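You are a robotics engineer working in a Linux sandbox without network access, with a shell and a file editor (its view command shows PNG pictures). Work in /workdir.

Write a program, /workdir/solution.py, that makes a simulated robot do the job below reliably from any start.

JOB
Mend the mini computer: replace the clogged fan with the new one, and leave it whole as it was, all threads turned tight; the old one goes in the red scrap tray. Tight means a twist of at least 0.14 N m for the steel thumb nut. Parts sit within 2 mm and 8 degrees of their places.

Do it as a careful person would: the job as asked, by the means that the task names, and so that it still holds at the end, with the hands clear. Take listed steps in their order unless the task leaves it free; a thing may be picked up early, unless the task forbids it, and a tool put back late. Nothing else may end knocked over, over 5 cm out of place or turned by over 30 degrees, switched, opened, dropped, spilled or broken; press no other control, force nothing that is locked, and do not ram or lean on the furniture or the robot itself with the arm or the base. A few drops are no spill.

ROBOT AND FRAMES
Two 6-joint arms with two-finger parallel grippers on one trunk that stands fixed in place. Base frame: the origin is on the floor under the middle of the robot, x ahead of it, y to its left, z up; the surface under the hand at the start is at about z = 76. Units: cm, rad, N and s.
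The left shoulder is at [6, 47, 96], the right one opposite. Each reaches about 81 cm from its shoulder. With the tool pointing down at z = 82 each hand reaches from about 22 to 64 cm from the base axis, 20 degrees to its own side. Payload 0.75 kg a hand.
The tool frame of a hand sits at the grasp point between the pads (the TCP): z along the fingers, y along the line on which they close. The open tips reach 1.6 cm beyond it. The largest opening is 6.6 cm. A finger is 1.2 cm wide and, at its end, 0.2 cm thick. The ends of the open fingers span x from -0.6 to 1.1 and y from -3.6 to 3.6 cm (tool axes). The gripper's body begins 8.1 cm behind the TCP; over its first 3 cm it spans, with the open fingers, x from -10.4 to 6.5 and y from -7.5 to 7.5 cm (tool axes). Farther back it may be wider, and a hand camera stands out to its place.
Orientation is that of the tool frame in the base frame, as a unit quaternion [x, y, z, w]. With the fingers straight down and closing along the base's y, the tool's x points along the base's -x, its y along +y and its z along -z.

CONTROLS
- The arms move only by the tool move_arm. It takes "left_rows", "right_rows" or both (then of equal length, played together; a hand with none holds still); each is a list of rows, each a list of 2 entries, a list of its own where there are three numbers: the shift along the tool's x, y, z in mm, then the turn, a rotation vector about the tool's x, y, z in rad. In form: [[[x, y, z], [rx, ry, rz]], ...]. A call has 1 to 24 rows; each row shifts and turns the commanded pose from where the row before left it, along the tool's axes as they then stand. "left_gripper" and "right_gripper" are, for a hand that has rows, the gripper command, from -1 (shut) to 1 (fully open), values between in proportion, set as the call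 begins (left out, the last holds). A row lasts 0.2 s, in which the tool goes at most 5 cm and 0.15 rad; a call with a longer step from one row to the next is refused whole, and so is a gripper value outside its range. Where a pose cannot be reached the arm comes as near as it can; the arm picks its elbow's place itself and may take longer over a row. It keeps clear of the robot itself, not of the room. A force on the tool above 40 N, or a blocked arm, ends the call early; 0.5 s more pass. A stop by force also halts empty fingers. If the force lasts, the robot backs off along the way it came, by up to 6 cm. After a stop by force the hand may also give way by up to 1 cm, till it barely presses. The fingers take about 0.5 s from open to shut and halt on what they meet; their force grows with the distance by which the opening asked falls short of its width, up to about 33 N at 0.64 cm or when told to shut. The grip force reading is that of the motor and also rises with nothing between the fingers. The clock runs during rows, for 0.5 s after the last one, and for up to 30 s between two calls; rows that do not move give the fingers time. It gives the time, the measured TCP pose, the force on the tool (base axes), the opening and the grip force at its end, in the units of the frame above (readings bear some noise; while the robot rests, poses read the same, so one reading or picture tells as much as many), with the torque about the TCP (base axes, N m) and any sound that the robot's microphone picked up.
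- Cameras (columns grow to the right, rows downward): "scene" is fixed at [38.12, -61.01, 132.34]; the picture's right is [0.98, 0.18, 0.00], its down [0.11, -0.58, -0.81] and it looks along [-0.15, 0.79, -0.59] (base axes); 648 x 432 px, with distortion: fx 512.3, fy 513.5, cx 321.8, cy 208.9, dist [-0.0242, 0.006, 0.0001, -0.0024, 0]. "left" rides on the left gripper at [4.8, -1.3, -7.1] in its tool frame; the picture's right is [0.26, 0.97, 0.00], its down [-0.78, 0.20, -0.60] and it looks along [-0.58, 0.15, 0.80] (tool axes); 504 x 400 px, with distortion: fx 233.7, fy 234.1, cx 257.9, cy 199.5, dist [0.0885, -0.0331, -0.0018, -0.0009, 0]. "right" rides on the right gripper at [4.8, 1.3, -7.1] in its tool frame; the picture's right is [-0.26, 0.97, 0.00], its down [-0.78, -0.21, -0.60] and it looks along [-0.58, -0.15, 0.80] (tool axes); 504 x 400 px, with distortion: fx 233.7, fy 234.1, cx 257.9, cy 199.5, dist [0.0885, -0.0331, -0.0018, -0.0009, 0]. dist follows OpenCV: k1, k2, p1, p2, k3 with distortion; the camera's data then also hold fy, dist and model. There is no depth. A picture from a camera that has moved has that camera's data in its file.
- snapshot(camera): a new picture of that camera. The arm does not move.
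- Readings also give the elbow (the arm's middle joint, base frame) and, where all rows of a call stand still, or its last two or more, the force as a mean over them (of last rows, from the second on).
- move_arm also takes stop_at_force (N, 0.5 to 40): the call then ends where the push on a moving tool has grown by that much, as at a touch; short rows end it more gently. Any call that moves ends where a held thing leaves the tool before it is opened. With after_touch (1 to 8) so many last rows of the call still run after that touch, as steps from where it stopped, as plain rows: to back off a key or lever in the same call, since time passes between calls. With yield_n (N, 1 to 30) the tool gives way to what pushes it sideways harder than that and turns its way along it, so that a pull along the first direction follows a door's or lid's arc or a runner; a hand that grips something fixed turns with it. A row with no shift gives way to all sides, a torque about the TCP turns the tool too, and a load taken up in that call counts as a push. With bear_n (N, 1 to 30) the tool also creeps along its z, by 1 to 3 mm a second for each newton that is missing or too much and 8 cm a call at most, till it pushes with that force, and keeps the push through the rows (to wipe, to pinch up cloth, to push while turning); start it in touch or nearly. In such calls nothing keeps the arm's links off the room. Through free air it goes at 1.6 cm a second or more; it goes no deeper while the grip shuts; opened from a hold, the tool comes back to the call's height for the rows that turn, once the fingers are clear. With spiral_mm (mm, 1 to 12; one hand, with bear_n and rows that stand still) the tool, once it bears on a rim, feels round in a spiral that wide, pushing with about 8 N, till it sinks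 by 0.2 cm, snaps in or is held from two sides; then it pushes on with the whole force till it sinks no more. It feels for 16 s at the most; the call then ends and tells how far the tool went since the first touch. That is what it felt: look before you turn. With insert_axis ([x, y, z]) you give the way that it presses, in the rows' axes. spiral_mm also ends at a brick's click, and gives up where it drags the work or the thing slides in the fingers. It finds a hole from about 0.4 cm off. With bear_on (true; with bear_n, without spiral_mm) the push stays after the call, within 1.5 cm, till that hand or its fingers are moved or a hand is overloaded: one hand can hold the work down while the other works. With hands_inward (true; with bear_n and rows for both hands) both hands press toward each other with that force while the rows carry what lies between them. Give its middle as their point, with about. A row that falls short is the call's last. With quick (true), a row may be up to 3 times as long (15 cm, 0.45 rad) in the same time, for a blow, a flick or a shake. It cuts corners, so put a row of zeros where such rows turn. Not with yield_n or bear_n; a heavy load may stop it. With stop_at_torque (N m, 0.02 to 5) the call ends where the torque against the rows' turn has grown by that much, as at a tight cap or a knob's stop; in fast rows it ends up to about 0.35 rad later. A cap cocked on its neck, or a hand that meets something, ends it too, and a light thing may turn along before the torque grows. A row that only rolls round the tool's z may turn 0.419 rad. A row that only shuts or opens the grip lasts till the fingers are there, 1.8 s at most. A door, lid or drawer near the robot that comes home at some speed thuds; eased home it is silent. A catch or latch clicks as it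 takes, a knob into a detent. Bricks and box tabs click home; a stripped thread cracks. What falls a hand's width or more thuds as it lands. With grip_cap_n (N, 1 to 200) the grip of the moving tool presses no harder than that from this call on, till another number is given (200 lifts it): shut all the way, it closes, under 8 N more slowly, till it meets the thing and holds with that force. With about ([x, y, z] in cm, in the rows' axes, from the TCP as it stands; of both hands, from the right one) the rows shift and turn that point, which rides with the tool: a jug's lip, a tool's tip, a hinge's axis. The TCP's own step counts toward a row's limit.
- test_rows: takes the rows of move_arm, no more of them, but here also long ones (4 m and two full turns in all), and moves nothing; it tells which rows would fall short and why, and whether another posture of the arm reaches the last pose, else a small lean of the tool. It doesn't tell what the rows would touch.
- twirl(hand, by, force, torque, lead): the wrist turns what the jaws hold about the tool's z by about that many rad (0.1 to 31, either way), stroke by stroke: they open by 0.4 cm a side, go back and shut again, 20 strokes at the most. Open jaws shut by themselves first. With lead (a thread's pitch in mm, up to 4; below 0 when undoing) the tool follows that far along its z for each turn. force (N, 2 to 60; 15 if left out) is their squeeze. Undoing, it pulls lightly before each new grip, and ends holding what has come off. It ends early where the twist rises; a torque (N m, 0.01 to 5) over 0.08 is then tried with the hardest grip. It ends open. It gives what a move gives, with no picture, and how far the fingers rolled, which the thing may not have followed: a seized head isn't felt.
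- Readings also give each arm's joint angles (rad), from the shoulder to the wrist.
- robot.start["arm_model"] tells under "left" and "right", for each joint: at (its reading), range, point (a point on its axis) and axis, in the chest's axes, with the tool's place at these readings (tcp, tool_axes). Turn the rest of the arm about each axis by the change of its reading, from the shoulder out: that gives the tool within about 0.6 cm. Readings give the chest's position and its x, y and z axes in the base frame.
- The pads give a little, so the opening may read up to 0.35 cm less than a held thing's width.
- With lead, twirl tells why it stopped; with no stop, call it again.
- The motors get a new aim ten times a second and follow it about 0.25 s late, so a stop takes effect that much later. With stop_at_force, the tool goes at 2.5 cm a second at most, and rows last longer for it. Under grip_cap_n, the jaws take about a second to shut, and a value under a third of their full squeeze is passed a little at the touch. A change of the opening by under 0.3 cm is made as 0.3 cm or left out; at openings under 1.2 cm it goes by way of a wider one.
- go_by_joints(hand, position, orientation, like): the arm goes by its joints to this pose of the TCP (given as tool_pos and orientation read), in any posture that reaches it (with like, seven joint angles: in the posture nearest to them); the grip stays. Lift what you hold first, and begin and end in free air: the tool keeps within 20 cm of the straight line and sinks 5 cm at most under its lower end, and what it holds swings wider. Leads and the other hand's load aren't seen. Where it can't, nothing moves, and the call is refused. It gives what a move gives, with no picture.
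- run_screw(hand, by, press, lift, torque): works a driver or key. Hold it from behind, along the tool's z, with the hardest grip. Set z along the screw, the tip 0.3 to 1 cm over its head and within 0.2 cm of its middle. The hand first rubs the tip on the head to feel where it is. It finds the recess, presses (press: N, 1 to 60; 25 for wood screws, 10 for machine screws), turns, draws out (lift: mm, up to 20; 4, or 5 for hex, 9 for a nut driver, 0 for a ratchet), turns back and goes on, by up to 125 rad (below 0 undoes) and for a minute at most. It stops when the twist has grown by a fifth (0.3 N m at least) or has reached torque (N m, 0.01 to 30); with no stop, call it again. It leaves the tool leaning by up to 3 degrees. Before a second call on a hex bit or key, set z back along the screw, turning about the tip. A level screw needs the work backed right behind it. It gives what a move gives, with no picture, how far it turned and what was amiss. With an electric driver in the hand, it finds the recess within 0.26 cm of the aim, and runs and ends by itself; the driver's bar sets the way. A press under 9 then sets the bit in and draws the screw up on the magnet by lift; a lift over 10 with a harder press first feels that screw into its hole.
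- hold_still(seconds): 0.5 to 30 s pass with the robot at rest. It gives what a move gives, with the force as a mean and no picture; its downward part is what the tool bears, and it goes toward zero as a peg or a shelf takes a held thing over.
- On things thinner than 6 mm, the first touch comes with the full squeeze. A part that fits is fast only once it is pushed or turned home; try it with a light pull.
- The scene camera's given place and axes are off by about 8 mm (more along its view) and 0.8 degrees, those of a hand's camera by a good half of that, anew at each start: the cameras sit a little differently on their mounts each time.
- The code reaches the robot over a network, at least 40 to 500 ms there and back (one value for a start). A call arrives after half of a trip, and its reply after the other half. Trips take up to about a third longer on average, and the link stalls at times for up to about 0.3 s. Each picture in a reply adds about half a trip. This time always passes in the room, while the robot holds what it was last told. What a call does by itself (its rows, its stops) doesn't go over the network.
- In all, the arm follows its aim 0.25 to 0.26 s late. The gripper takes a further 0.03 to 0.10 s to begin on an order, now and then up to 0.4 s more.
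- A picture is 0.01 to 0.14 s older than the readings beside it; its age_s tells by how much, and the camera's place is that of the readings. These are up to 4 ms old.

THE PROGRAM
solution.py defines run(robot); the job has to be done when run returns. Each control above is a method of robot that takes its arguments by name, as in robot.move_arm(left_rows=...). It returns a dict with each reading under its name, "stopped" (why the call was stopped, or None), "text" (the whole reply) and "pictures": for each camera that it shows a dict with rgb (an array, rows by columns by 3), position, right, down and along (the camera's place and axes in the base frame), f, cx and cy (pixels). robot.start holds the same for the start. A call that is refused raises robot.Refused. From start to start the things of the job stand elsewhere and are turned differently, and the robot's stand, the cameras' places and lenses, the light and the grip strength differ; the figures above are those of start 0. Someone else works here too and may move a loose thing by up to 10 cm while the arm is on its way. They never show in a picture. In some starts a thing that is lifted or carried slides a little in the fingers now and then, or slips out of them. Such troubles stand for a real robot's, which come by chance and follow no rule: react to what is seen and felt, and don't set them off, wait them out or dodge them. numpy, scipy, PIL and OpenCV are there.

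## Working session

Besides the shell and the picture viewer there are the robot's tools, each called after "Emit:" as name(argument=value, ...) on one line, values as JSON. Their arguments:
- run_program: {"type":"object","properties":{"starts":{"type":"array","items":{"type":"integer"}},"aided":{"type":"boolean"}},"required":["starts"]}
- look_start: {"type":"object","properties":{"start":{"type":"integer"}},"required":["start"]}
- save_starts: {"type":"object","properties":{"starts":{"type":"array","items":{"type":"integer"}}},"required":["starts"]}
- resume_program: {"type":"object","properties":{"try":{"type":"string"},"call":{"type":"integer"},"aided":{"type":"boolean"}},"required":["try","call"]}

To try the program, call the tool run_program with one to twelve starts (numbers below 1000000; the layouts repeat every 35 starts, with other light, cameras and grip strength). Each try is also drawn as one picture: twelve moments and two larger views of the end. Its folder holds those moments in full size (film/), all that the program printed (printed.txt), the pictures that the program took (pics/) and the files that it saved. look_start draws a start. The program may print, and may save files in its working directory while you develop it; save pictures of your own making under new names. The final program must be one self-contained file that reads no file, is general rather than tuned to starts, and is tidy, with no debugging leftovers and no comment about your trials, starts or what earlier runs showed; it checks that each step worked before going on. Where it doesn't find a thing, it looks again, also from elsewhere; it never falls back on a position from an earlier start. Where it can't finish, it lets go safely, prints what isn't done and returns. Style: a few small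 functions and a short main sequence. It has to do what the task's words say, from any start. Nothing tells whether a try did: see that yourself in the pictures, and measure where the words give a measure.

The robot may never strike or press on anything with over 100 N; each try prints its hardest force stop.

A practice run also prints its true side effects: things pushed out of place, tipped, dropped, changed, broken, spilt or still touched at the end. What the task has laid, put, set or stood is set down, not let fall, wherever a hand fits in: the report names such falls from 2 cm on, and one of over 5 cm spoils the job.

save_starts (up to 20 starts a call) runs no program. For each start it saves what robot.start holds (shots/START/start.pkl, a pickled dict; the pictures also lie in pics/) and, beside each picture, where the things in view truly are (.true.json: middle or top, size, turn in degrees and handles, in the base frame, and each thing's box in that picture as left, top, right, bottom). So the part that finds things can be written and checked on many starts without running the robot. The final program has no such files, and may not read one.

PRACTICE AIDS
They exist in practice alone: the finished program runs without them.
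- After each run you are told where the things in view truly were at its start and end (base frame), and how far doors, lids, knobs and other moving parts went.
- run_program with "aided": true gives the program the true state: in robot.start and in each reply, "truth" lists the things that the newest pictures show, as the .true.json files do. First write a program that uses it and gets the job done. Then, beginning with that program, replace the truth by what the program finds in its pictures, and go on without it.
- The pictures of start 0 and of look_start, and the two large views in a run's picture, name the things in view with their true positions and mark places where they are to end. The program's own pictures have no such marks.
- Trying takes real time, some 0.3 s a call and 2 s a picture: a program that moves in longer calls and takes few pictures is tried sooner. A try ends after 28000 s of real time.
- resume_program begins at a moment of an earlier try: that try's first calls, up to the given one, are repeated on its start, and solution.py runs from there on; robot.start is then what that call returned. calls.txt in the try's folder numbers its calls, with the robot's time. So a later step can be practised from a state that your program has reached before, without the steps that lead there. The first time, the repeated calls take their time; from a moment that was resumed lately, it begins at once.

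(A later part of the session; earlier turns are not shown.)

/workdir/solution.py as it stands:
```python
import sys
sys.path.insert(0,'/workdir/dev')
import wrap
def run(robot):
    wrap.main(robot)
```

```bash
cd /workdir/dev; cat src/a_geom.py src/b_models.py src/c_picture.py
```

```text
"""Replace the clogged fan of a mini computer, with two soft arms guided by their hand cameras.

Lengths are in cm, angles in rad. A pose is a 4 x 4 matrix; a place is (x, y, yaw) on the table.
"""
import contextlib
import itertools

import cv2
import numpy as np
from scipy.spatial.transform import Rotation

TABLE = 76.0
PI = np.pi


class Trouble(Exception):
    """A step did not work."""


# ---------------------------------------------------------------- geometry

def frame(shift=(0, 0, 0), turn=(0, 0, 0)):
    pose = np.eye(4)
    pose[:3, :3], pose[:3, 3] = cv2.Rodrigues(np.array(turn, float))[0], shift
    return pose


def from_axes(origin, *axes):
    return frame(origin, Rotation.from_matrix(np.transpose(axes)).as_rotvec())


def turn_of(pose):
    return Rotation.from_matrix(pose[:3, :3]).as_rotvec()


def on_table(place, height=0.0, *lean):
    pose = frame([place[0], place[1], TABLE + height], [0, 0, place[2]])
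    return pose @ frame(turn=[*lean, 0]) if lean else pose


def place_of(pose):
    return np.array([pose[0, 3], pose[1, 3], np.arctan2(pose[1, 0], pose[0, 0])])


def raised(pose, by):
    return frame([0, 0, by]) @ pose


def apply(pose, points):
    return np.asarray(points) @ pose[:3, :3].T + pose[:3, 3]


def between(start, end, share):
    turn = frame(turn=share * turn_of(end @ inv(start))) @ frame(turn=turn_of(start))
    return frame(start[:3, 3] + share * (end[:3, 3] - start[:3, 3])) @ turn


def gap(start, end):
    """Distance and angle between two poses."""
    return np.array([norm(end[:3, 3] - start[:3, 3]), norm(turn_of(inv(start) @ end))])


def wrap(angle, period=2 * PI):
    return (angle + period / 2) % period - period / 2


inv, norm = np.linalg.inv, np.linalg.norm


# ---------------------------------------------------------------- edge models
# A row is a point, its tangent (the inside lies to the left), the contrast from outside to inside
# (weights of red, green, blue and of brightness either way) and the direction from which the edge shows.

DARK, LIGHT, ANY = (-.33, -.33, -.33, 0), (.33, .33, .33, 0), (0, 0, 0, 1)
GREY, RED, BLACK, HOLE = (-.7, 0, .7, .7), (1, -.6, -.4, 0), (.3, -1.4, .5, 0), (.4, -.33, -1, .5)
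FRONT, BACK = 1, -1


def line(start, end, contrast, side=0, spacing=.3):
    start, way = np.array(start, float), np.subtract(end, start)
    count, tangent = max(1, round(norm(way) / spacing)), way / norm(way)
    return np.array([[*(start + way * (i + 1) / (count + 1)), *tangent, *contrast, *(side * np.cross(tangent, [0, 0, 1]))]
                     for i in range(count)])


def outline(corners, z, *look, **spacing):
    return np.vstack([line([*a, z], [*b, z], *look, **spacing) for a, b in zip(corners, np.roll(corners, -1, 0))])


def box(half_x, half_y, z, *look, **spacing):
    return outline([(-half_x, -half_y), (half_x, -half_y), (half_x, half_y), (-half_x, half_y)], z, *look, **spacing)


def ring(radius, z, contrast, side=0, count=20):
    return np.array([[radius * cos, radius * sin, z, -sin, cos, 0, *contrast, side * cos, side * sin, 0]
                     for angle in np.arange(count) * 2 * PI / count for cos, sin in [(np.cos(angle), np.sin(angle))]])


def moved(edges, pose):
    return np.c_[apply(pose, edges[:, :3]), edges[:, 3:6] @ pose[:3, :3].T, edges[:, 6:10], edges[:, 10:] @ pose[:3, :3].T]


STUD, STUD_TOP, RIM, LID_TOP, SEAT = 4.8, 4.3, 2.5, 3.3, 1.4
GUIDE = np.vstack([line([2.2, 2.25, 1.7], [-2.2, 2.25, 1.7], LIGHT, FRONT, .2), line([-2, 2.11, 1.7], [2, 2.11, 1.7], LIGHT, BACK, .2)])
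LID_FACE = np.vstack([box(6.1, 2.9, .8, GREY, BACK), box(6.1, 2.9, .8, ANY, FRONT)]
                     + [moved(box(.105, 1.9, .8, DARK, spacing=.5), frame([x, 0, 0])) for x in np.arange(-3.5, 4) * .604])
LID = np.vstack([LID_FACE, box(6.1, 2.9, 0, GREY, FRONT)])
LID_SKIN = np.array(list(itertools.product((-5, -4, -3, 3, 4, 5), (-1.8, -.9, .9, 1.8), [.8])))
SHUT_CASE = np.vstack([moved(LID_FACE, frame([0, 0, RIM])), box(6.1, 2.9, 0, GREY, FRONT)])
WALLS = np.vstack([box(6.1, 2.9, RIM, GREY, BACK), box(6.1, 2.9, 0, GREY, FRONT), box(5.83, 2.65, RIM, DARK, BACK), box(5.83, 2.65, RIM, ANY, FRONT)])
NEW_FAN = np.vstack([box(2, 2, 1, BLACK, BACK), box(2, 2, 0, BLACK, FRONT), ring(.66, 1.02, LIGHT)])
OLD_FACE = np.vstack([box(2, 2, 1, ANY, FRONT), ring(1.87, 1, DARK), ring(.81, .96, LIGHT)])
OLD_FAN = np.vstack([OLD_FACE, box(2, 2, 1, GREY, BACK), box(2, 2, 0, GREY, FRONT)])
CLOGGED_CASE = np.vstack([WALLS, moved(np.vstack([OLD_FACE, box(2, 2, 1, ANY, BACK)]), frame([0, 0, SEAT]))])
EMPTY_CASE = np.vstack([WALLS, GUIDE, moved(GUIDE, frame(turn=[0, 0, PI]))])
CASE_ENDS = WALLS[np.abs(WALLS[:, 0]) > 3.5]
NUT = np.vstack([ring(1.05, 1.3, GREY, BACK, 32), ring(1.05, 1.3, ANY, FRONT, 32), ring(1.05, .45, ANY, FRONT, 32), ring(.265, 1.3, ANY, 0, 10)])
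NUT_RIMS = np.vstack([ring(1.05, 1.3, GREY, 0, 63), ring(1.05, .45, GREY, 0, 63), ring(.62, 0, GREY, 0, 37),
                      ring(.265, 1.3, HOLE, 0, 32), ring(.34, 0, HOLE, 0, 41)])
NUT_SIDES = np.vstack([line([0, side * radius, middle + side * half], [0, side * radius, middle - side * half], GREY, 0, .1)
                       for side in (1, -1) for radius, middle, half in ((1.05, .875, -.425), (.62, .225, -.225))])
POSTS = np.array([[end * STUD, 0, z] for end in (1, -1) for z in np.arange(1, STUD_TOP, .3)])
TRAY = np.vstack([box(4.25, 5, 2.2, RED, BACK, spacing=.5), box(4.1, 4.85, 0, RED, FRONT, spacing=.5)])


def resting(tip):
    """The pose of a nut that rests on the table, tipped about y: leaning, on its side or upside down."""
    sin, cos = np.sin(tip), np.cos(tip)
    return frame([0, 0, max(1.05 * sin + .425 * abs(cos), .62 * sin + .875 * cos)], [0, tip, 0]) @ frame([0, 0, -.875])


def nut_outline(tip, pose, camera):
    """The edges of a tipped nut that show to a camera, evenly spread in its view."""
    way = apply(inv(pose @ resting(tip)), camera[:3, 3]) - [0, 0, .875]
    way /= norm(way)
    edges = np.vstack([NUT_RIMS, moved(NUT_SIDES, frame(turn=[0, 0, np.arctan2(way[1], way[0])]))])
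    edges[:len(NUT_RIMS), 3:6] *= 1 if way[2] > 0 else -1
    x, y, z = (edges[:, None, :3] + np.arange(.1, 2.5, .1)[:, None] * way).T
    edges = edges[~np.any((np.hypot(x, y) < np.where(z > .45, 1.04, .61)) & (np.abs(z - .65) < .645), 0)]
    return moved(edges[np.diff(np.cumsum(norm(np.cross(edges[:, 3:6], way), axis=1)) // 1.5, prepend=0) > 0], resting(tip))


def finger_outline(opening, sign, length=3.2, corner=.15):
    """Corners of a finger as its hand's camera sees it, in the tool frame."""
    front, back = np.array([.874, .218, 1.6]), np.array([-.106, 0, 1.6])
    front_way, back_way = np.array([.201, .43, -1]), np.array([-.362, .1, -1])
    corners = np.array([front + length * front_way, front + corner * front_way, [.77, 0, 1.6], [0, 0, 1.6],
                        back + corner * back_way, back + length * back_way])
    return (corners + [0, opening / 2, 0]) * [1, sign, 1]


def finger_edges(opening):
    return np.vstack([line(corners[i], corners[i + 1], DARK if sign > 0 else LIGHT, spacing=.2)
                      for sign in (-1, 1) for corners in [finger_outline(opening, sign)] for i in (0, 2, 4)])


def grasp(tip_height, yaw, tilt=0.0, along=.38):
    """The tool's pose in a thing's frame, with the fingertips round its middle."""
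    return frame([0, 0, tip_height + .5 * abs(np.sin(tilt))], [0, 0, yaw]) @ frame(turn=[0, PI + tilt, 0]) @ frame([-along, 0, -1.6])


class Thing:
    """Its lie is its height above the table and its lean about its x and y. One that has fallen may lie anyhow.
    Of a nut, tip and undone tell how far it is tipped over and unscrewed."""

    def __init__(self, name, edges, size, period, tip_height=.16, tilts=(0,), along=.38, seat=None):
        self.name, self.edges, self.size, self.period, self.seat = name, edges, np.array(size), period, seat
        self.tip = self.undone = 0.0
        yaws, length = np.arange(0, 6.2, period or PI / 4), (size[0] - size[1]) / 2
        self.grasps = [grasp(tip_height, yaw, tilt, along) for tilt in tilts for yaw in yaws]
        self.spare_grasps = [frame([end * length, 0, 0]) @ grasp(tip_height, yaw, tilt, along)
                             for end in (0, 1, -1) for tilt in (0, .3, -.3) for yaw in yaws]
        self.lay(None)

    def lay(self, place, height=0.0, fallen=False):
        self.place, self.lie, self.fallen = place, np.array([height, 0, 0]), fallen

    @property
    def pose(self):
        return on_table(self.place, *self.lie)

    @contextlib.contextmanager
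    def seen_as(self, edges):
        usual, self.edges = self.edges, edges
        try:
            yield
        finally:
            self.edges = usual

    def corners(self):
        return np.array(list(itertools.product((-.5, .5), (-.5, .5), (0, 1)))) * self.size

    def distance(self, points):
        """From points to the thing's box."""
        local = apply(inv(self.pose), points) - [0, 0, self.size[2] / 2]
        return norm(np.maximum(np.abs(local) - self.size / 2, 0), axis=-1)


# ---------------------------------------------------------------- pictures

class Picture:
    """A picture, scaled so that the wooden top reads about (1, 1, 1), and the matching of edge models in it."""

    def __init__(self, shot):
        self.shot = shot
        rgb = cv2.GaussianBlur(shot["rgb"].astype(np.float32), (0, 0), .7)
        red, green, blue = rgb.reshape(-1, 3).T
        wood = (red > 1.1 * blue) & (red < 1.4 * green) & (green > .97 * blue) & (green > 50)
        self.image = rgb / (np.median(rgb.reshape(-1, 3)[wood], 0) if wood.sum() > 500 else np.float32([170, 150, 130]))
        self.hidden = np.pad(np.zeros(np.subtract(rgb.shape[:2], 6), np.uint8), 3, constant_values=1)
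        self.camera = from_axes(shot["position"], shot["right"], shot["down"], shot["along"])

    def project(self, points):
        """Pixels of points that are given in the camera's frame."""
        k1, k2, p1, p2, k3 = map(float, self.shot["dist"])
        depth = np.maximum(points[..., 2], .5)
        x, y = np.clip(points[..., 0] / depth, -1.6, 1.6), np.clip(points[..., 1] / depth, -1.6, 1.6)
        r = x * x + y * y
        gain = 1 + r * (k1 + r * (k2 + r * k3)) + 2 * (p1 * y + p2 * x)
        return np.stack([self.shot["f"] * (x * gain + p2 * r) + self.shot["cx"],
                         self.shot["fy"] * (y * gain + p1 * r) + self.shot["cy"]], -1)

    @staticmethod
    def read(image, pixels):
        return cv2.remap(image, pixels.astype(np.float32), None, cv2.INTER_LINEAR, borderMode=cv2.BORDER_REPLICATE)

    def cover(self, pixels):
        """Leave out the hull of these pixels."""
        hull = cv2.convexHull(np.round(pixels).astype(np.int32))
        cv2.fillConvexPoly(self.hidden, hull, 1)
        cv2.polylines(self.hidden, [hull], True, 1, 8)

    def hide(self, pose, corners):
        points = apply(inv(self.camera) @ pose, corners)
        if points[:, 2].min() > 2:
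            self.cover(self.project(points))

    def plain(self):
        """Where bare wood shows. Faint edges and tints, as shadows and grain make them, count only if they join strong ones."""
        level = self.image.mean(2)
        red, _, blue = (cv2.blur(self.image, (3, 3)).transpose(2, 0, 1) - level) / (level + .1) * (self.shot["rgb"][..., 0] < 245)
        step = cv2.morphologyEx(np.log(level + .4), cv2.MORPH_GRADIENT, np.ones((3, 3)))
        odd = np.max([step / .1, blue / .11, red / .3, 4 - level / .07], 0) * (1 - self.hidden)
        parts = cv2.connectedComponents(np.uint8(odd > 1))[1]
        return np.uint8(~np.isin(parts, parts[odd > 2]))

    def green(self, pose, points):
        """The share of some points of a model (camera frame) at which the green circuit board shows."""
        red, green, blue = self.read(self.image, self.project(apply(pose, points))[None])[0].T
        return np.mean(2 * green > 1.25 * (red + blue) + .02)

    @staticmethod
    def response(edges, change):
        """How well colour changes (..., edge, rgb) agree with the contrast expected at the edges."""
        weights = edges[:, 6:10].astype(np.float32)
        return np.einsum("...ec,ec->...e", change, weights[:, :3]) + weights[:, 3] * np.abs(change @ np.full(3, 1 / 3, np.float32))

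    @staticmethod
    def faces(edges, eyes):
        """Which edges show to cameras at these points of the model's frame."""
        return eyes @ edges[:, 10:].T >= (edges[:, :3] * edges[:, 10:]).sum(1)

    def contrast(self, edges, places, height, width):
        """For many places at once: how well the colours to both sides of the model's edges suit it."""
        view = inv(self.camera)
        cos, sin, zero = np.cos(places[:, 2]), np.sin(places[:, 2]), 0 * places[:, 2]
        turns = view[:3, :3] @ np.array([[cos, -sin, zero], [sin, cos, zero], [zero, zero, zero + 1]]).transpose(2, 0, 1)
        origins = apply(view, np.c_[places[:, :2], zero + TABLE + height])
        outward = width * np.cross(edges[:, 3:6], [0, 0, 1])
        inner, outer = (self.project(np.float32(points) @ np.float32(turns).transpose(0, 2, 1) + np.float32(origins[:, None]))
                        for points in (edges[:, :3] - outward, edges[:, :3] + outward))
        facing = self.faces(edges, -np.einsum("nij,ni->nj", turns, origins))
        seen = facing & (self.read(self.hidden, inner) + self.read(self.hidden, outer) == 0)
        response = self.response(edges, self.read(self.image, inner) - self.read(self.image, outer))
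        return (seen * response / (np.abs(response) + .12)).sum(1) / np.maximum(seen.sum(1), .6 * facing.sum(1) + 1)

    def scan(self, edges, height, middle, span, keep=4):
        """The likeliest distinct places within span (x, y, yaw) of middle, searched from coarse to fine."""
        radius = norm(edges[:, :2], axis=1).max()
        unit = np.array([1, 1, 1 / radius])
        width = min(.6, radius / 4)
        places = middle + np.array(list(itertools.product(*[width * u * np.arange(-(s // (width * u)), s // (width * u) + 1)
                                                            for s, u in zip(span, unit)])))
        for level in range(3):
            some = edges[::max(1, len(edges) // (50 << level))]
            scores = np.concatenate([self.contrast(some, part, height, width) for part in np.array_split(places, len(places) // 4000 + 1)])
            places, width = places[np.argsort(-scores)], width / 2
            if level < 2:
                around = np.array(list(itertools.product(*[(-1, 0, 1) if s else (0,) for s in span]))) * width * unit
                places = np.unique((places[:150, None] + around).reshape(-1, 3).round(4), axis=0)
        best = []
        while len(places) and len(best) < keep:
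            best.append(places[0])
            places = places[norm((places - places[0]) / unit, axis=1) > .45]
        return best

    def find_edges(self, edges, pose, reach):
        """For each edge of a model at a pose (camera frame): its pixel, its normal, the way to the nearest
        suitable edge in the picture, the weight of that find, and whether the edge is in view."""
        pixels = self.project(apply(pose, edges[:, :3]))
        along = self.project(apply(pose, edges[:, :3] + .01 * edges[:, 3:6])) - pixels
        along /= norm(along, axis=1)[:, None] + 1e-12
        normals = along[:, ::-1] * [-1, 1]
        offsets = np.arange(-reach - 1.5, reach + 1.6, .5)
        profile = sum(self.read(self.image, pixels + k * along + offsets[:, None, None] * normals) for k in (-1, 0, 1)) / 3
        slope = np.maximum(self.response(edges, profile[:-2] - profile[2:]), 0)
        peaks = (slope[1:-1] >= slope[:-2]) & (slope[1:-1] > slope[2:])
        offsets, each = offsets[2:-2], np.arange(len(edges))
        best = np.argmax(peaks * np.sqrt(slope[1:-1]) * np.exp(-.5 * (offsets / (.7 * reach + .5)) ** 2)[:, None], 0)
        before, top, after = (slope[best + k, each] for k in range(3))
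        ways = offsets[best] + .25 * np.clip((before - after) / np.minimum(before - 2 * top + after, -1e-9), -1, 1)
        seen = self.faces(edges, inv(pose)[:3, 3]) & (self.read(self.hidden, pixels[None])[0] == 0)
        return pixels, normals, ways, seen * peaks[best, each] * top ** 2 / (top ** 2 + .02 ** 2), seen

    def fit(self, edges, pose_for, start, reach=5):
        """Fit pose_for(x) to the picture, x being of unit variance beforehand. Gives the score, x and its covariance."""
        x, identity = np.array(start, float), np.eye(len(start))
        for reach in np.geomspace(reach, 1.5, 7):
            pose = pose_for(x)
            pixels, normals, ways, weights, seen = self.find_edges(edges, pose, reach)
            slopes = np.array([((self.project(apply(pose_for(x + 1e-4 * unit), edges[:, :3])) - pixels) * normals).sum(1) * 1e4
                               for unit in identity])
            change = 0 * x
            for _ in range(4):
                trust = weights / (1 + ((ways - change @ slopes) / (.3 * reach)) ** 2) ** 2 / 1.5 ** 2
                information = (slopes * trust) @ slopes.T + identity
                change = np.linalg.solve(information, slopes @ (trust * ways) - x)
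            x += change
        hits = weights @ np.exp(-.5 * ((ways - change @ slopes) / .7) ** 2)
        return hits / max(seen.sum(), .4 * self.faces(edges, inv(pose)[:3, 3]).sum() + 1), x, inv(information)
```

```bash
cd /workdir/dev; cat src/d_arm.py src/e_hand.py src/f_table.py
```

```text
# ---------------------------------------------------------------- arms

JOINTS = [0, 1, 3, 4, 5, 6]
ENCODER_STEP = 2 * PI / 4096
STIFFNESS = np.array([100, 230, 250, 60, 60, 14.])
BIAS_DOUBT = np.array([.02, .03, .03, .06, .06, .06])
STAND_EDGE = (17.5, 80.5)
STROKE = 5.6
STILL = [[0, 0, 0], [0, 0, 0]]


class Arm:
    """Motion of a soft arm. True angles are readings plus a bias; each joint rests within a band of slack round its aim."""

    def __init__(self, robot, side):
        model, chest = robot.start["arm_model"][side], np.array(robot.start["chest position"])
        self.robot, self.side, self.sign = robot, side, 1 if side == "left" else -1
        self.zero, self.limits, self.axes, self.pivots = (np.array(model[key])[JOINTS] for key in ("at", "range", "axis", "point"))
        self.axes, self.pivots = self.axes / norm(self.axes, axis=1)[:, None], self.pivots + chest
        self.tool, self.shoulder = from_axes(model["tcp"] + chest, *model["tool_axes"]), self.pivots[0, :2]
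        self.spin = -np.sign(self.axes[5] @ self.tool[:3, 2])
        self.bias, self.heard = np.zeros(6), ""
        self.slack = np.array([[0, 3], [-5, 16], [2, 7], [0, 3], [-3, 4], [0, 4]]) / 1000
        self.slack_doubt = np.array([np.diag(pair) ** 2 for pair in [(3, 1), (10, 4), (5, 2), (3, 1), (4, 1.5), (2, 1)]]) / 1e6
        self.note(robot.start)
        self.aim, self.wanted = self.angles.copy(), self.angles.copy()

    def note(self, reply):
        self.heard += str(reply.get("heard", ""))
        if self.side + "_joint angles" in reply:
            self.angles = np.round(np.array(reply[self.side + "_joint angles"])[JOINTS] / ENCODER_STEP) * ENCODER_STEP
            self.opening, self.push = reply[self.side + "_grip_width"], reply[self.side + "_ft_force"][2]
        return reply

    def chain(self, angles):
        """The tool's pose and the Jacobian."""
        pose, axes, pivots = np.eye(4), [], []
        for axis, pivot, angle in zip(self.axes, self.pivots, angles - self.zero):
            axes.append(pose[:3, :3] @ axis)
            pivots.append(apply(pose, pivot))
            turn = frame(pivot, axis * angle)
            turn[:3, 3] -= turn[:3, :3] @ pivot
            pose = pose @ turn
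        pose = pose @ self.tool
        return pose, np.vstack([np.cross(axes, pose[:3, 3] - pivots).T, np.transpose(axes)])

    def forward(self, angles):
        return self.chain(angles)[0]

    @property
    def pose(self):
        return self.forward(self.angles + self.bias)

    def solve(self, goal, seed=None, bend=.25, roll=3.0):
        """Angles that give a pose, with the elbow and the wrist well bent; None if there are none."""
        if norm(apply(goal, [0, 0, -20]) - self.pivots[1]) > 60.6 * np.cos(bend / 2):
            return None
        angles = self.zero.copy() if seed is None else seed.copy()
        for _ in range(50):
            pose, jacobian = self.chain(angles)
            change = np.linalg.solve(jacobian, np.r_[goal[:3, 3] - pose[:3, 3], turn_of(goal @ inv(pose))])
            angles += change * min(1, .4 / (np.abs(change).max() + 1e-12))
            if np.abs(change).max() < 1e-5:
                angles[5] = wrap(angles[5] - self.bias[5]) + self.bias[5]
                read = angles - self.bias
                inside = np.all((read > self.limits[:, 0] + .04) & (read < self.limits[:, 1] - .04))
                return angles if inside and min(read[2], read[4]) > .8 * bend and abs(read[5]) < roll else None
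        return None

    def reaches(self, *poses):
        """Whether the arm has these poses with room to spare and the hand clear of the robot's stand."""
        return all(np.all(norm(np.maximum(middles[:, ::2] - STAND_EDGE, 0), axis=1) > radii + 2.3)
                   and self.solve(pose, bend=.5, roll=2.75) is not None for pose in poses for middles, radii in [self.spheres(pose, 0)])

    def route(self, goal, step=2.5):
        """Joint readings along the straight way to a pose."""
        start = self.angles + self.bias
        end = self.solve(goal)
        if end is None:
            raise Trouble("a pose is out of reach")
        first, last = self.forward(start), self.forward(np.r_[end[:5], start[5]])
        count = int(max(*gap(first, last) / [step, .12], abs(end[5] - start[5]) / .13)) + 1
        angles, route = start, []
        for share in np.arange(1, count + 1) / count:
            angles = self.solve(between(first, last, share) @ frame(turn=[0, 0, self.spin * share * (start[5] - end[5])]), angles, .1)
            if angles is None:
                raise Trouble("the way is out of reach")
            route.append(angles - self.bias)
        return route

    def rows(self, aims):
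        poses, rows = [self.forward(aim) for aim in [self.aim, *aims]], []
        for start, end in zip(poses, poses[1:]):
            count = int(max(gap(start, end) / [4.5, .14])) + 1
            parts = [between(start, end, i / count) for i in range(count + 1)]
            rows += [[(10 * step[:3, 3]).tolist(), turn_of(step).tolist()] for step in (inv(a) @ b for a, b in zip(parts, parts[1:]))]
        return rows

    def send(self, rows, aim, **options):
        """Play rows that end at this aim. Tells whether a stop on torque came; any other stop is trouble."""
        self.aim = aim.copy()
        for first in range(0, len(rows), 24):
            reply = self.note(self.robot.move_arm(**{self.side + "_rows": rows[first:first + 24]}, **options))
            if reply["stopped"] or "out of reach" in reply["text"]:
                self.aim, self.wanted = self.angles.copy(), self.angles.copy()
                self.slack_doubt[:, 0, 0] += .004 ** 2
                if "stop_at_torque" in options and "torque" in str(reply["stopped"]):
                    return True
                raise Trouble(reply["stopped"] or "the arm fell short")
        return False

    def go(self, goal, step=2.5, touching=False):
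        """Move straight, leading each joint by its slack, and learn the slack from where the joints come to rest."""
        start, self.wanted = self.angles, self.angles.copy()
        lead, way, aims = self.aim - start, np.zeros(6), []
        for angles in self.route(goal, step):
            moving = np.abs(angles - self.wanted) > .0009
            way[moving], self.wanted[moving] = np.sign(angles - self.wanted)[moving], angles[moving]
            lead = np.where(way, self.slack[:, 0] + way * self.slack[:, 1], lead)
            aims.append(self.wanted + lead)
        aims += [aims[-1], aims[-1], self.wanted + self.slack[:, 0]]
        self.send(self.rows(aims), aims[-1])
        travel = np.abs(self.angles - start)[:5].max()
        self.slack_doubt += np.diag([.0003 + .01 * travel, .0001 + .003 * travel]) ** 2
        at_edge = (way * (self.angles - start) > .002) | (way * (self.wanted - self.angles) > .002)
        for joint in [] if touching else np.flatnonzero(at_edge):
            edge, doubt = np.array([1, way[joint]]), self.slack_doubt[joint]
            gain = doubt @ edge / (edge @ doubt @ edge + .002 ** 2)
            self.slack[joint] += gain * (aims[-2][joint] - self.angles[joint] - edge @ self.slack[joint])
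            self.slack[joint, 1] = max(self.slack[joint, 1], .002)
            self.slack_doubt[joint] -= np.outer(gain, edge @ doubt)

    def settle(self, goal, within=.15, step=2.5):
        for _ in range(3):
            self.go(goal, step)
            if gap(self.pose, goal)[0] < within:
                return

    def press(self, force):
        """Bear down with about this force (N) at the pose last asked for."""
        aim = self.wanted + self.slack[:, 0] - self.chain(self.wanted)[1][2] * force / 100 / STIFFNESS
        self.send(self.rows([aim, aim]), aim)

    def relax(self):
        self.wanted = self.angles.copy()
        self.press(0)

    def roll(self, by, step=.41, **options):
        """Turn the wrist alone; counterclockwise from above is positive."""
        count, change = int(abs(by) / step) + 1, np.r_[np.zeros(5), self.spin * by]
        self.wanted = self.wanted + change
        return self.send([[[0, 0, 0], [0, 0, -by / count]]] * count + [STILL], self.aim + change, **options)

    def wind_up(self, by):
        """Roll as little as need be to leave the wrist room for a turn."""
        angle = self.spin * self.wanted[5]
        change = np.clip(angle, -STROKE / 2 - min(by, 0), STROKE / 2 - max(by, 0)) - angle
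        if change:
            self.roll(change)

    def roll_for(self, goal):
        """The roll that gives the tool a pose's heading."""
        angles = self.solve(goal)
        return np.inf if angles is None else self.spin * (angles[5] - self.bias[5] - self.wanted[5])

    def grip(self, opening):
        self.send([STILL], self.aim, **{self.side + "_gripper": float(np.clip(opening / 3.3 - 1, -1, 1))})

    def spheres(self, pose, opening):
        """Middles and radii of balls that cover the hand; the first four are the fingers."""
        balls = [(.4, s * (opening / 2 + out), z, r) for s in (-1, 1) for out, z, r in ((.4, -.3, .9), (1.1, -3.5, 1.7))]
        balls += [(0, y, -10, 3) for y in (-5, 0, 5)] + [(0, 0, z, 3.5) for z in (-14, -19)]
        balls = np.array(balls + [(-8.2, 0, -10.2, 2.9), (5.3, -1.3 * self.sign, -8, 1.8)])
        return apply(pose, balls[:, :3]), balls[:, 3]


class Hand(Arm):
    """An arm with its camera, and what it holds."""

    def __init__(self, robot, side):
        super().__init__(robot, side)
        s = self.sign
        self.mount = from_axes([4.8, -1.27 * s, -7.06], [.2562 * s, .9666, 0], [-.7758, .2055 * s, -.5966], [-.5767, .1532 * s, .8025])
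        self.bias_doubt, self.looked_at = np.diag(BIAS_DOUBT ** 2), self.angles
        self.load, self.in_hand, self.partner, self.mount_score = None, None, None, 0

    def snapshot(self):
        """A picture that belongs to the last readings: it is taken again if the arm has crept since."""
        for _ in range(4):
            angles, shot = self.angles, self.note(self.robot.snapshot(camera=self.side))["pictures"][self.side]
            if norm(apply(self.forward(angles), [4.8, -1.27 * self.sign, -7.06]) - shot["position"]) > .25:
                self.note(self.robot.hold_still(seconds=.5))
            if np.all(self.angles == angles):
                break
        picture = Picture(shot)
        picture.camera = self.pose @ self.mount
        return picture

    def calibrate(self):
        """Find how the camera sits on the hand, from the outline of the fingers. The best match so far is kept."""
        mount, doubt, least = self.mount, np.diag([.25, .25, .45, .005, .005, .005]), 1
        for opening, guesses, reach in ((6.6, (-3, -1, 1, 3), 12), (2.2, (0,), 5)):
            self.grip(opening)
            picture, edges = self.snapshot(), finger_edges(self.opening)
            score, x, left = max((picture.fit(edges, lambda x: inv(mount @ frame(*np.split(doubt @ x, 2))), [*guess, 0, 0, 0], reach)
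                                  for guess in itertools.product(guesses, repeat=3)), key=lambda fit: fit[0])
            mount, doubt, least = mount @ frame(*np.split(doubt @ x, 2)), doubt @ np.linalg.cholesky(left), min(least, score)
        if least > max(self.mount_score, .6):
            self.mount, self.mount_score = mount, least

    def view(self, hide_load=True):
        picture = self.snapshot()
        picture.hidden[300:] = 1
        for sign in (-1, 1):
            pixels = picture.project(apply(inv(self.mount), finger_outline(self.opening, sign, 5.5, 0)))
            picture.cover(np.vstack([pixels, pixels[0] + [300 * sign, 0], pixels[0] + [300 * sign, 500], pixels[-1] + [0, 300]]))
        picture.hide(self.partner.pose, [[x * wide, y * wide, z] for z, wide in ((1.6, .8), (-5, 2.8)) for x in (-1, 1) for y in (-1, 1)])
        if self.load and hide_load:
            picture.hide(self.pose @ self.in_hand, self.load.corners())
        return picture

    def look(self, thing, zones=(), hidden=()):
        """Find a thing at its place or in some zones (middle, span, height, lean), leaving out boxes (pose, corners) of others.
        That corrects its place and the joints' bias. Tells whether it was seen."""
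        picture = self.view()
        for pose, corners in hidden:
            picture.hide(pose, corners)
        known = np.r_[thing.place, thing.lie]
        guesses = [known] + [np.r_[place, thing.lie] for place in
                             picture.scan(thing.edges, thing.lie[0], thing.place, (1.3, 1.3, min(.2, thing.period)), 3)]
        for middle, span, height, lean in zones:
            edges, spans = moved(thing.edges, frame(turn=[lean, 0, 0])), (span, span, PI if lean else thing.period / 2)
            guesses += [np.r_[place, height, lean, 0] for place in picture.scan(edges, height, np.r_[middle[:2], thing.place[2]], spans)]
        travel = (np.abs(self.angles - self.looked_at) * [1, 1, 1, 1, 1, .05]).max()
        loose = 1e-4 + thing.fallen * (1 if zones else .4)
        doubt = np.diag(np.r_[np.zeros(6), 1, 1, .1 if thing.period else 1e-4, loose * np.array([.5, .15, .15])] ** 2)
        doubt[:6, :6] = self.bias_doubt + np.eye(6) * (.003 + .02 * travel) ** 2
        spread, fits = np.linalg.cholesky(doubt), []
        for guess, reach in itertools.product(guesses, (4, 9)):
            def state(x, guess=guess):
                return np.split(np.r_[self.bias, guess] + spread @ x, [6, 9])

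            def pose_for(x):
                bias, place, lie = state(x)
                return inv(self.forward(self.angles + bias) @ self.mount) @ on_table(place, *lie)

            score, x, left = picture.fit(thing.edges, pose_for, np.zeros(12), reach)
            if thing.edges is LID:
                score -= picture.green(pose_for(x), LID_SKIN)
            fits.append((score - .004 * x @ x - .12 * (norm(guess - known) > 3 or thing.fallen), *state(x), left))
        score, bias, place, lie, left = max(fits, key=lambda fit: fit[0])
        if score > .42:
            self.bias, thing.place, thing.lie, self.looked_at = bias, place, lie, self.angles
            self.bias_doubt = (spread @ left @ spread.T)[:6, :6]
        return score > .42

    def check_load(self):
        """Measure how the held thing sits in the fingers, where it may have slid and swung. Gives its pose."""
        picture, known, spread, best = self.view(hide_load=False), self.in_hand, np.array([.25, .03, .25, .01, .08, .01]), .35
        if abs(self.opening - self.load.size[1] + .12) > .45:
            raise Trouble(f"the {self.load.name} is not in the hand")

        def in_hand(x):
            return frame(known[:3, 3] * [1, 0, 1] + (spread * x)[:3], (spread * x)[3:]) @ frame(turn=turn_of(known))

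        for lean, down, along in itertools.product((0, -1.5, 1.5), (0, 1, 2, -1, 3), (0, -1, 1, -2, 2)):
            guess = np.array([along, 0, down, 0, lean, 0])
            score, x, _ = picture.fit(self.load.edges, lambda x: inv(self.mount) @ in_hand(guess + x), np.zeros(6))
            score -= .003 * norm(guess + x) ** 2 + .06 * guess.any()
            if score > best:
                best, self.in_hand = score, in_hand(guess + x)
            if best > .72:
                break
        return self.pose @ self.in_hand

    def left_behind(self, case, point, rise):
        """Whether a point of the case has stayed down while the hand rose from it."""
        picture, spread, fits = self.view(), np.array([.3, .3, .3, .05, .05, .04]), []
        for hung in (frame(), frame([0, 0, rise]), frame([0, 0, .56 * rise], [0, -rise * point[0] / 52, 0])):
            def pose(x, hung=hung):
                return case.pose @ hung @ frame(*np.split(spread * x, 2))

            score, x, _ = picture.fit(case.edges, lambda x: inv(picture.camera) @ pose(x), np.zeros(6), 6)
            fits.append((score - .004 * x @ x, apply(pose(x), point)[2] - TABLE - point[2]))
        score, risen = max(fits)
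        return score > .4 and risen < rise / 2


class Top:
    """A map of where the table top is bare."""

    CELL, CORNER = .25, np.array([18, -48])

    def __init__(self):
        self.cells = np.dstack([*(np.indices((220, 384)) * self.CELL + self.CORNER[:, None, None]), np.full((220, 384), TABLE)])
        self.bare = np.zeros((220, 384), bool)

    def survey(self, picture, reach, things):
        """Enter what a picture shows within reach of its camera, leaving out what these things hide."""
        for thing in things:
            picture.hide(thing.pose, thing.corners() * (1 + .6 / thing.size))
        points = apply(inv(picture.camera), self.cells)
        pixels = picture.project(points)
        plain = picture.read(cv2.erode(picture.plain(), np.ones((3, 3))), pixels) > 0
        seen = (picture.read(picture.hidden, pixels) == 0) & (points[..., 2] > 1) & (norm(points, axis=2) < reach)
        seen = cv2.erode(seen.astype(np.uint8), np.ones((3, 3))) > 0
        self.bare[seen] = plain[seen]

    def greyness(self, picture, things):
        """By how much each cell of the bare top is greyer than all round it, as a stray nut makes it."""
        for thing in things:
            picture.hide(thing.pose, thing.corners())
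        points = apply(inv(picture.camera), self.cells + [0, 0, 1.4])
        pixels = picture.project(points)
        red, _, blue = picture.image.transpose(2, 0, 1)
        grey = cv2.GaussianBlur(picture.read((blue - red) / (picture.image.mean(2) + .1) * (1 - picture.hidden), pixels), (0, 0), 1)
        around = cv2.dilate(grey, cv2.circle(np.zeros((15, 15), np.uint8), (7, 7), 7, 1))
        bare = cv2.morphologyEx(self.bare.astype(np.uint8), cv2.MORPH_CLOSE, np.ones((13, 13)))
        return (grey - around) * bare * (picture.read(picture.hidden, pixels) == 0) * (points[..., 2] > 1) * (norm(points, axis=2) < 34)

    def forget_specks(self):
        self.bare = cv2.morphologyEx(np.uint8(self.bare), cv2.MORPH_CLOSE, np.ones((4, 4))) > 0

    def distance(self, thing):
        return thing.distance(self.cells + [0, 0, thing.lie[0]])

    def clear(self, thing, margin=1.2):
        self.bare |= self.distance(thing) < margin

    def room(self, points, things, lifted):
        """How far points are from anything or the top's edge, counting these things in and the lifted one out."""
        bare = self.bare | (lifted.place is not None and self.distance(lifted) < 1.2)
        beside = np.zeros_like(bare)
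        for thing in things:
            bare &= self.distance(thing) > .1
            beside |= self.distance(thing) < 4
        parts = cv2.connectedComponents(np.pad(bare[1:-1, 1:-1], 1).astype(np.uint8), connectivity=4)[1]
        top = parts == np.bincount(parts[beside & (parts > 0)], minlength=2)[1:].argmax() + 1
        room = cv2.distanceTransform(top.astype(np.uint8), cv2.DIST_L2, 5) * self.CELL
        return Picture.read(room, (points[..., 1::-1] - self.CORNER[::-1]) / self.CELL)
```

```bash
cd /workdir/dev; cat wrap.py; cat lg.sh res.sh; cat ../runs/056_start49/printed.txt | head -40; cat ../runs/056_start40/printed.txt | head -40
```

```text
"""Dev harness: logging, truth errors, checkpoints."""
import sys,pickle,os,time,functools,traceback
sys.path.insert(0,'/workdir/dev')
import sol
from sol import *
from dbg import draw
G=dict(n=0,t=0,truth=[],depth=0,looks=[],reply=None)
LOG=None
def log(*a):
    print('%4d %6.1f '%(G['n'],G['t'])+'  '*G['depth']+' '.join(str(np.round(x,2)) if isinstance(x,(np.ndarray,float)) else str(x) for x in a),file=LOG,flush=True)
class Proxy:
    def __init__(s,r): s.r=r;s.start=r.start;s.Refused=r.Refused
    def __getattr__(s,name):
        f=getattr(s.r,name)
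        def g(**k):
            G['n']+=1
            try: r=f(**k)
            except s.Refused as e: log('REFUSED',name,e);raise
            if name=='hold_still': log('hold',k)
            G['t']=r.get('t',G['t']) or G['t']
            if 'truth' in r and name=='snapshot': G['truth']=r['truth']
            if name!='snapshot': G['reply']=r
            h=[l for l in r['text'].split('\n') if 'heard' in l]
            if h or r['stopped']: log('!!',name,h,r['stopped'],[k for k in r if 'heard' in k or 'sound' in k])
            return r
        return g
NAMES={'case':'mini computer case','lid':'vented lid','nut':'steel thumb nut','old fan':'clogged fan','new fan':'new fan','tray':'red scrap tray'}
def tr(thing,pose):
    t=[x for x in G['truth'] if x['name']==NAMES[thing.name] and 'centre' in x]
    if not t: return None
    t=min(t,key=lambda x:norm(np.array(x['centre'][:2])-pose[:2,3]))
    return t
def err(thing,pose):
    t=tr(thing,pose)
    if not t: return ''
    d=pose[:3,3]-[*t['centre'][:2],t['foot_top_z'][0]]
    return 'err %s %.1f tilt %s'%(np.round(d,2),np.degrees(wrap(place_of(pose)[2]-np.radians(t['yaw']),thing.period or 1e-9)),t['tilt'])
last={}
def keep(cls,name):
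    f=getattr(cls,name)
    def g(*a,**k):
        last[name]=r=f(*a,**k);return r
    setattr(cls,name,g)
def save_pic(p,M,T,text):
    os.makedirs('v',exist_ok=True)
    cv2.imwrite('v/%04d.jpg'%G['n'],draw(p,M,T,2,text='%d %s'%(G['n'],text)),[1,85])
    G['looks'].append((G['n'],text,{k:v for k,v in p.shot.items() if k!='rgb'},p.camera,T,G['truth']))
def score_of(p,M,T):
    px,n,way,w,seen=p.find_edges(M,T,1.5)
    return w@np.exp(-.5*(way/.7)**2)/max(seen.sum(),.4*p.faces(M,inv(T)[:3,3]).sum()+1),seen.sum()
def nm(x):
    return x.side if isinstance(x,Hand) else x.name if isinstance(x,Thing) else x if isinstance(x,(int,float,str)) else np.round(x[:3,3],2) if isinstance(x,np.ndarray) and x.shape==(4,4) else np.round(x,2) if isinstance(x,np.ndarray) and x.size<4 else ''
def trace(owner,name,after=None):
    f=getattr(owner,name)
    @functools.wraps(f)
    def g(*a,**k):
        if not after: log(name,*[nm(x) for x in a])
        G['depth']+=1
        try: r=f(*a,**k)
        finally: G['depth']-=1
        if after: after(r,*a,**k)
        return r
    setattr(owner,name,g)
def after_look(r,hand,thing,*a,**k):
    p=last['view'];T=inv(hand.pose@hand.mount)@thing.pose;s,n=score_of(p,thing.edges,T)
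    log('look',hand.side,thing.name,bool(r),'s %.2f n %d'%(s,n),thing.place,thing.lie if thing.fallen else '',err(thing,thing.pose),'tool',(inv(thing.pose)@hand.pose)[:3,3])
    save_pic(p,thing.edges,T,'%s %.2f'%(thing.name,s))
def after_load(r,hand,*a,**k):
    p=last['view'];T=inv(hand.mount)@hand.in_hand;s,n=score_of(p,hand.load.edges,T)
    log('load',hand.side,hand.load.name,'s %.2f n %d'%(s,n),hand.in_hand[:3,3],'at',r[:3,3],'tilt %.1f'%np.degrees(np.arccos(min(1,r[2,2]))),err(hand.load,r))
    save_pic(p,hand.load.edges,T,'held %s %.2f'%(hand.load.name,s))
def force(h): r=G['reply'];return r[h.side+'_ft_force'][2]
def install():
    keep(Hand,'view')
    def record(name):
        f=getattr(Hand,name)
        def g(h,*a,**k):
            import copy
            r,h.robot=h.robot,None;h.partner.robot=None;st=copy.deepcopy((h,a));h.robot=h.partner.robot=r
            out=f(h,*a,**k);st[0].angles=h.angles.copy();G.setdefault('calls',[]).append((G['n'],name,*st));return out
        setattr(Hand,name,g)
    record('look');record('check_load');record('left_behind')
    trace(Hand,'left_behind',lambda r,*a:log('left_behind',r,a[-1]))
    trace(Hand,'look',after_look);trace(Hand,'check_load',after_load)
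    trace(Hand,'calibrate',lambda r,h:log('calibrate',h.side,h.mount_score,h.mount[:3,3]))
    trace(Arm,'press',lambda r,h,f:log('press',h.side,f,'F',force(h),'z %.2f'%h.pose[2,3]))
    trace(Arm,'grip',lambda r,h,f:log('grip',h.side,f,h.opening))
    trace(Arm,'roll',lambda r,h,f,*a,**k:log('roll',h.side,float(f),r,'tw %.3f'%G['reply'][h.side+'_wrist_torque'][2],'F',force(h),'q6 %.2f'%h.angles[5],'z %.2f'%h.pose[2,3]))
    for owner,names in ((Bench,'rest find approach take set_down park pass_on release spot'),(sol,'come_to_nut turn_nut lift_from_case shift_case bring_case_near take_upright right_nut drag_free lift_free check_lid recover find_nut let_go tidy_up plan_pull pull_old_fan put_on_nut')):
        for n in names.split():
            if hasattr(owner,n): trace(owner,n)
    trace(sol,'examine_nut',lambda r,b,h,n:log('examine',bool(r),'tip %.2f'%n.tip,n.place,n.lie,err(n,n.pose),G.pop('post','')))
    fp=sol.fit_posture
    def fp2(p,n,tip,yaw):
        r=fp(p,n,tip,yaw);d=G.setdefault('pd',{});d.setdefault((tip,yaw),[]).append(r[0])
        if len(d)==38 and len(d[tip,yaw])==3: G['post']=np.array([max(np.mean(v) for k,v in d.items() if k[0]==t) for t in (0,.8,PI/2,PI)]);del G['pd']
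        return r
    sol.fit_posture=fp2
    go,send=Arm.go,Arm.send
    def go2(h,goal,step=2.5,touching=False):
        rec=dict(side=h.side,n=G['n'],start=h.angles.copy(),was=h.wanted.copy(),aim0=h.aim.copy(),slack=h.slack.copy(),touching=touching,load=h.load and h.load.name,step=step)
        try: go(h,goal,step,touching)
        finally: rec.update(end=h.angles.copy(),wanted=h.wanted.copy(),aims=last.get('aims'),J=h.chain(h.angles)[1]);G.setdefault('gos',[]).append(rec)
    rows=Arm.rows
    def rows2(h,aims): last['aims']=np.array(aims);return rows(h,aims)
    Arm.go,Arm.rows=go2,rows2
    f=sol.attempt
    def attempt(bench,step,*a):
        G['step']=G.get('step',-1)+1
        if G['step']<G.get('skip',0): return True
        if G['step']>=G.get('until',99): raise SystemExit
        robot=bench.robot;bench.robot=None
        for h in bench.hands:h.robot=None
        os.makedirs('ck',exist_ok=True);pickle.dump((bench,G['n']),open('ck/%d.pkl'%G['step'],'wb'))
        bench.robot=robot
        for h in bench.hands:h.robot=robot
        log('=== STEP',G['step'],step.__name__);G.setdefault('marks',[]).append('%d:%d'%(G['step'],G['n']))
        return f(bench,step,*a)
    sol.attempt=attempt
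    def pr(*a):
        print(G['n'],*a);log('PRINT',*a);e=sys.exc_info()[1]
        if e is not None and not isinstance(e,Trouble): print('CRASH',traceback.format_exc(limit=-3));log(traceback.format_exc())
    sol.print=pr
def main(robot,resume=None,until=99,fix=None):
    global LOG
    LOG=open('log.txt','w');install();robot=Proxy(robot);G['until']=until;t0=time.process_time()
    if resume:
        bench,G['n']=pickle.load(open('/workdir/runs/%s/ck/%d.pkl'%resume,'rb'));G['skip']=resume[1]
        bench.robot=robot
        for h in bench.hands:h.robot=robot
        if fix: fix(bench)
        sol.Bench.__new__=lambda cls,*a:bench;sol.Bench.__init__=lambda *a:None
    try: sol.run(robot)
    except SystemExit: pass
    except Exception: traceback.print_exc(limit=-4,file=sys.stdout);log(traceback.format_exc())
    finally:
        pickle.dump(G['looks'],open('looks.pkl','wb'));pickle.dump(G.get('gos'),open('gos.pkl','wb'));pickle.dump(G.get('calls'),open('calls.pkl','wb'))
        print('calls',G['n'],'t',G['t'],'cpu %.0f'%(time.process_time()-t0),' '.join(G.get('marks',[])))
def renew(bench):
    """Give a bench of an older checkpoint the present models."""
    new=object.__new__(sol.Bench);BENCH_INIT(new,bench.robot)
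    edges={len(getattr(sol,k)):getattr(sol,k) for k in 'SHUT_CASE WALLS CLOGGED_CASE EMPTY_CASE CASE_ENDS'.split()}
    for k in 'case lid old_fan new_fan tray'.split():
        a,b=getattr(bench,k),getattr(new,k);b.place,b.lie,b.fallen=a.place,a.lie,a.fallen
        if k=='case': b.edges=edges[len(a.edges)]
        setattr(bench,k,b)
    for a,b in zip(bench.nuts,new.nuts): b.place,b.lie,b.fallen,b.undone=a.place,a.lie,a.fallen,(bench.undone[a] if hasattr(bench,'undone') else a.undone)
    bench.nuts=new.nuts
    if not hasattr(bench,'stand'): bench.stand=bench.case.place
BENCH_INIT=sol.Bench.__init__
# lg.sh RUN FROM TO : condensed log
awk -v a=$2 -v b=$3 '$1>=a && $1<=b' /workdir/runs/$1/log.txt | grep -v "grip \|press \|let_go\|rest \|roll \|  find \|approach\|tidy_up\|release\|park \|${4:-xxxx}" | sed 's/  */ /g; s/\[ /[/g; s/ \]/]/g' | cut -d' ' -f2,4- | cut -c1-${5:-125}
# res.sh RUN STEP [UNTIL]
cat > /workdir/solution.py <<EOT
import sys
sys.path.insert(0,'/workdir/dev')
import wrap
def run(robot):
    wrap.main(robot,resume=('$1',$2),until=${3:-99},fix=wrap.renew)
EOT
tail -1 /workdir/runs/$1/printed.txt
319 take off lid: stopped in row 15 (left hand): the held thing left the tool; the commanded pose is now the measured one
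373 scrap old fan: stopped in row 4 (left hand): the held thing left the tool; the commanded pose is now the measured one
450 fit new fan: the new fan is out of sight
462 fit new fan: the new fan is out of sight
473 fit new fan: the new fan is out of sight
481 fit new fan: the new fan is out of sight
491 fit new fan: the new fan is out of sight
518 fit new fan: stopped in row 6 (left hand): the force on the tool passed its limit at 42 N (the readings are from after the stop); the commanded pose is now the measured one
520 fit new fan: a pose is out of reach
520 Not done: fit new fan, put on lid, screw on nut, screw on nut, put case back
522 tidy up: a pose is out of reach
524 tidy up: a pose is out of reach
526 tidy up: a pose is out of reach
528 tidy up: a pose is out of reach
530 tidy up: a pose is out of reach
532 tidy up: a pose is out of reach
534 tidy up: a pose is out of reach
536 put down: a pose is out of reach
538 put down: a pose is out of reach
540 put down: a pose is out of reach
542 put down: a pose is out of reach
544 put down: a pose is out of reach
546 put down: a pose is out of reach
548 put down: a pose is out of reach
548 withdraw: a pose is out of reach
550 withdraw: a pose is out of reach
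552 withdraw: a pose is out of reach
554 withdraw: a pose is out of reach
556 withdraw: a pose is out of reach
558 withdraw: a pose is out of reach
560 withdraw: a pose is out of reach
calls 560 t 860.4 cpu 60 0:0 1:50 2:183 3:295 4:325 5:433 6:520 7:534 8:548
522 screw on nut: the case is out of sight
536 screw on nut: the fingers missed the nut
573 screw on nut: the fingers missed the nut
610 screw on nut: the fingers missed the nut
635 screw on nut: stopped in row 14 (left hand): the force on the tool passed its limit at 50 N (the readings are from after the stop); the commanded pose is now the measured one
674 screw on nut: the fingers missed the nut
713 screw on nut: stopped in row 1 (left hand): the force on the tool passed its limit at 40 N (the readings are from after the stop); the commanded pose is now the measured one
713 Not done: screw on nut, screw on nut, put case back
753 tidy up: the fingers missed the nut
792 tidy up: the fingers missed the nut
825 tidy up: the fingers missed the nut
857 tidy up: the fingers missed the nut
899 tidy up: the fingers missed the nut
940 tidy up: the fingers missed the nut
calls 1005 t 2112.6 cpu 141 0:0 1:50 2:179 3:284 4:309 5:368 6:436 7:480 8:713 9:1003
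```

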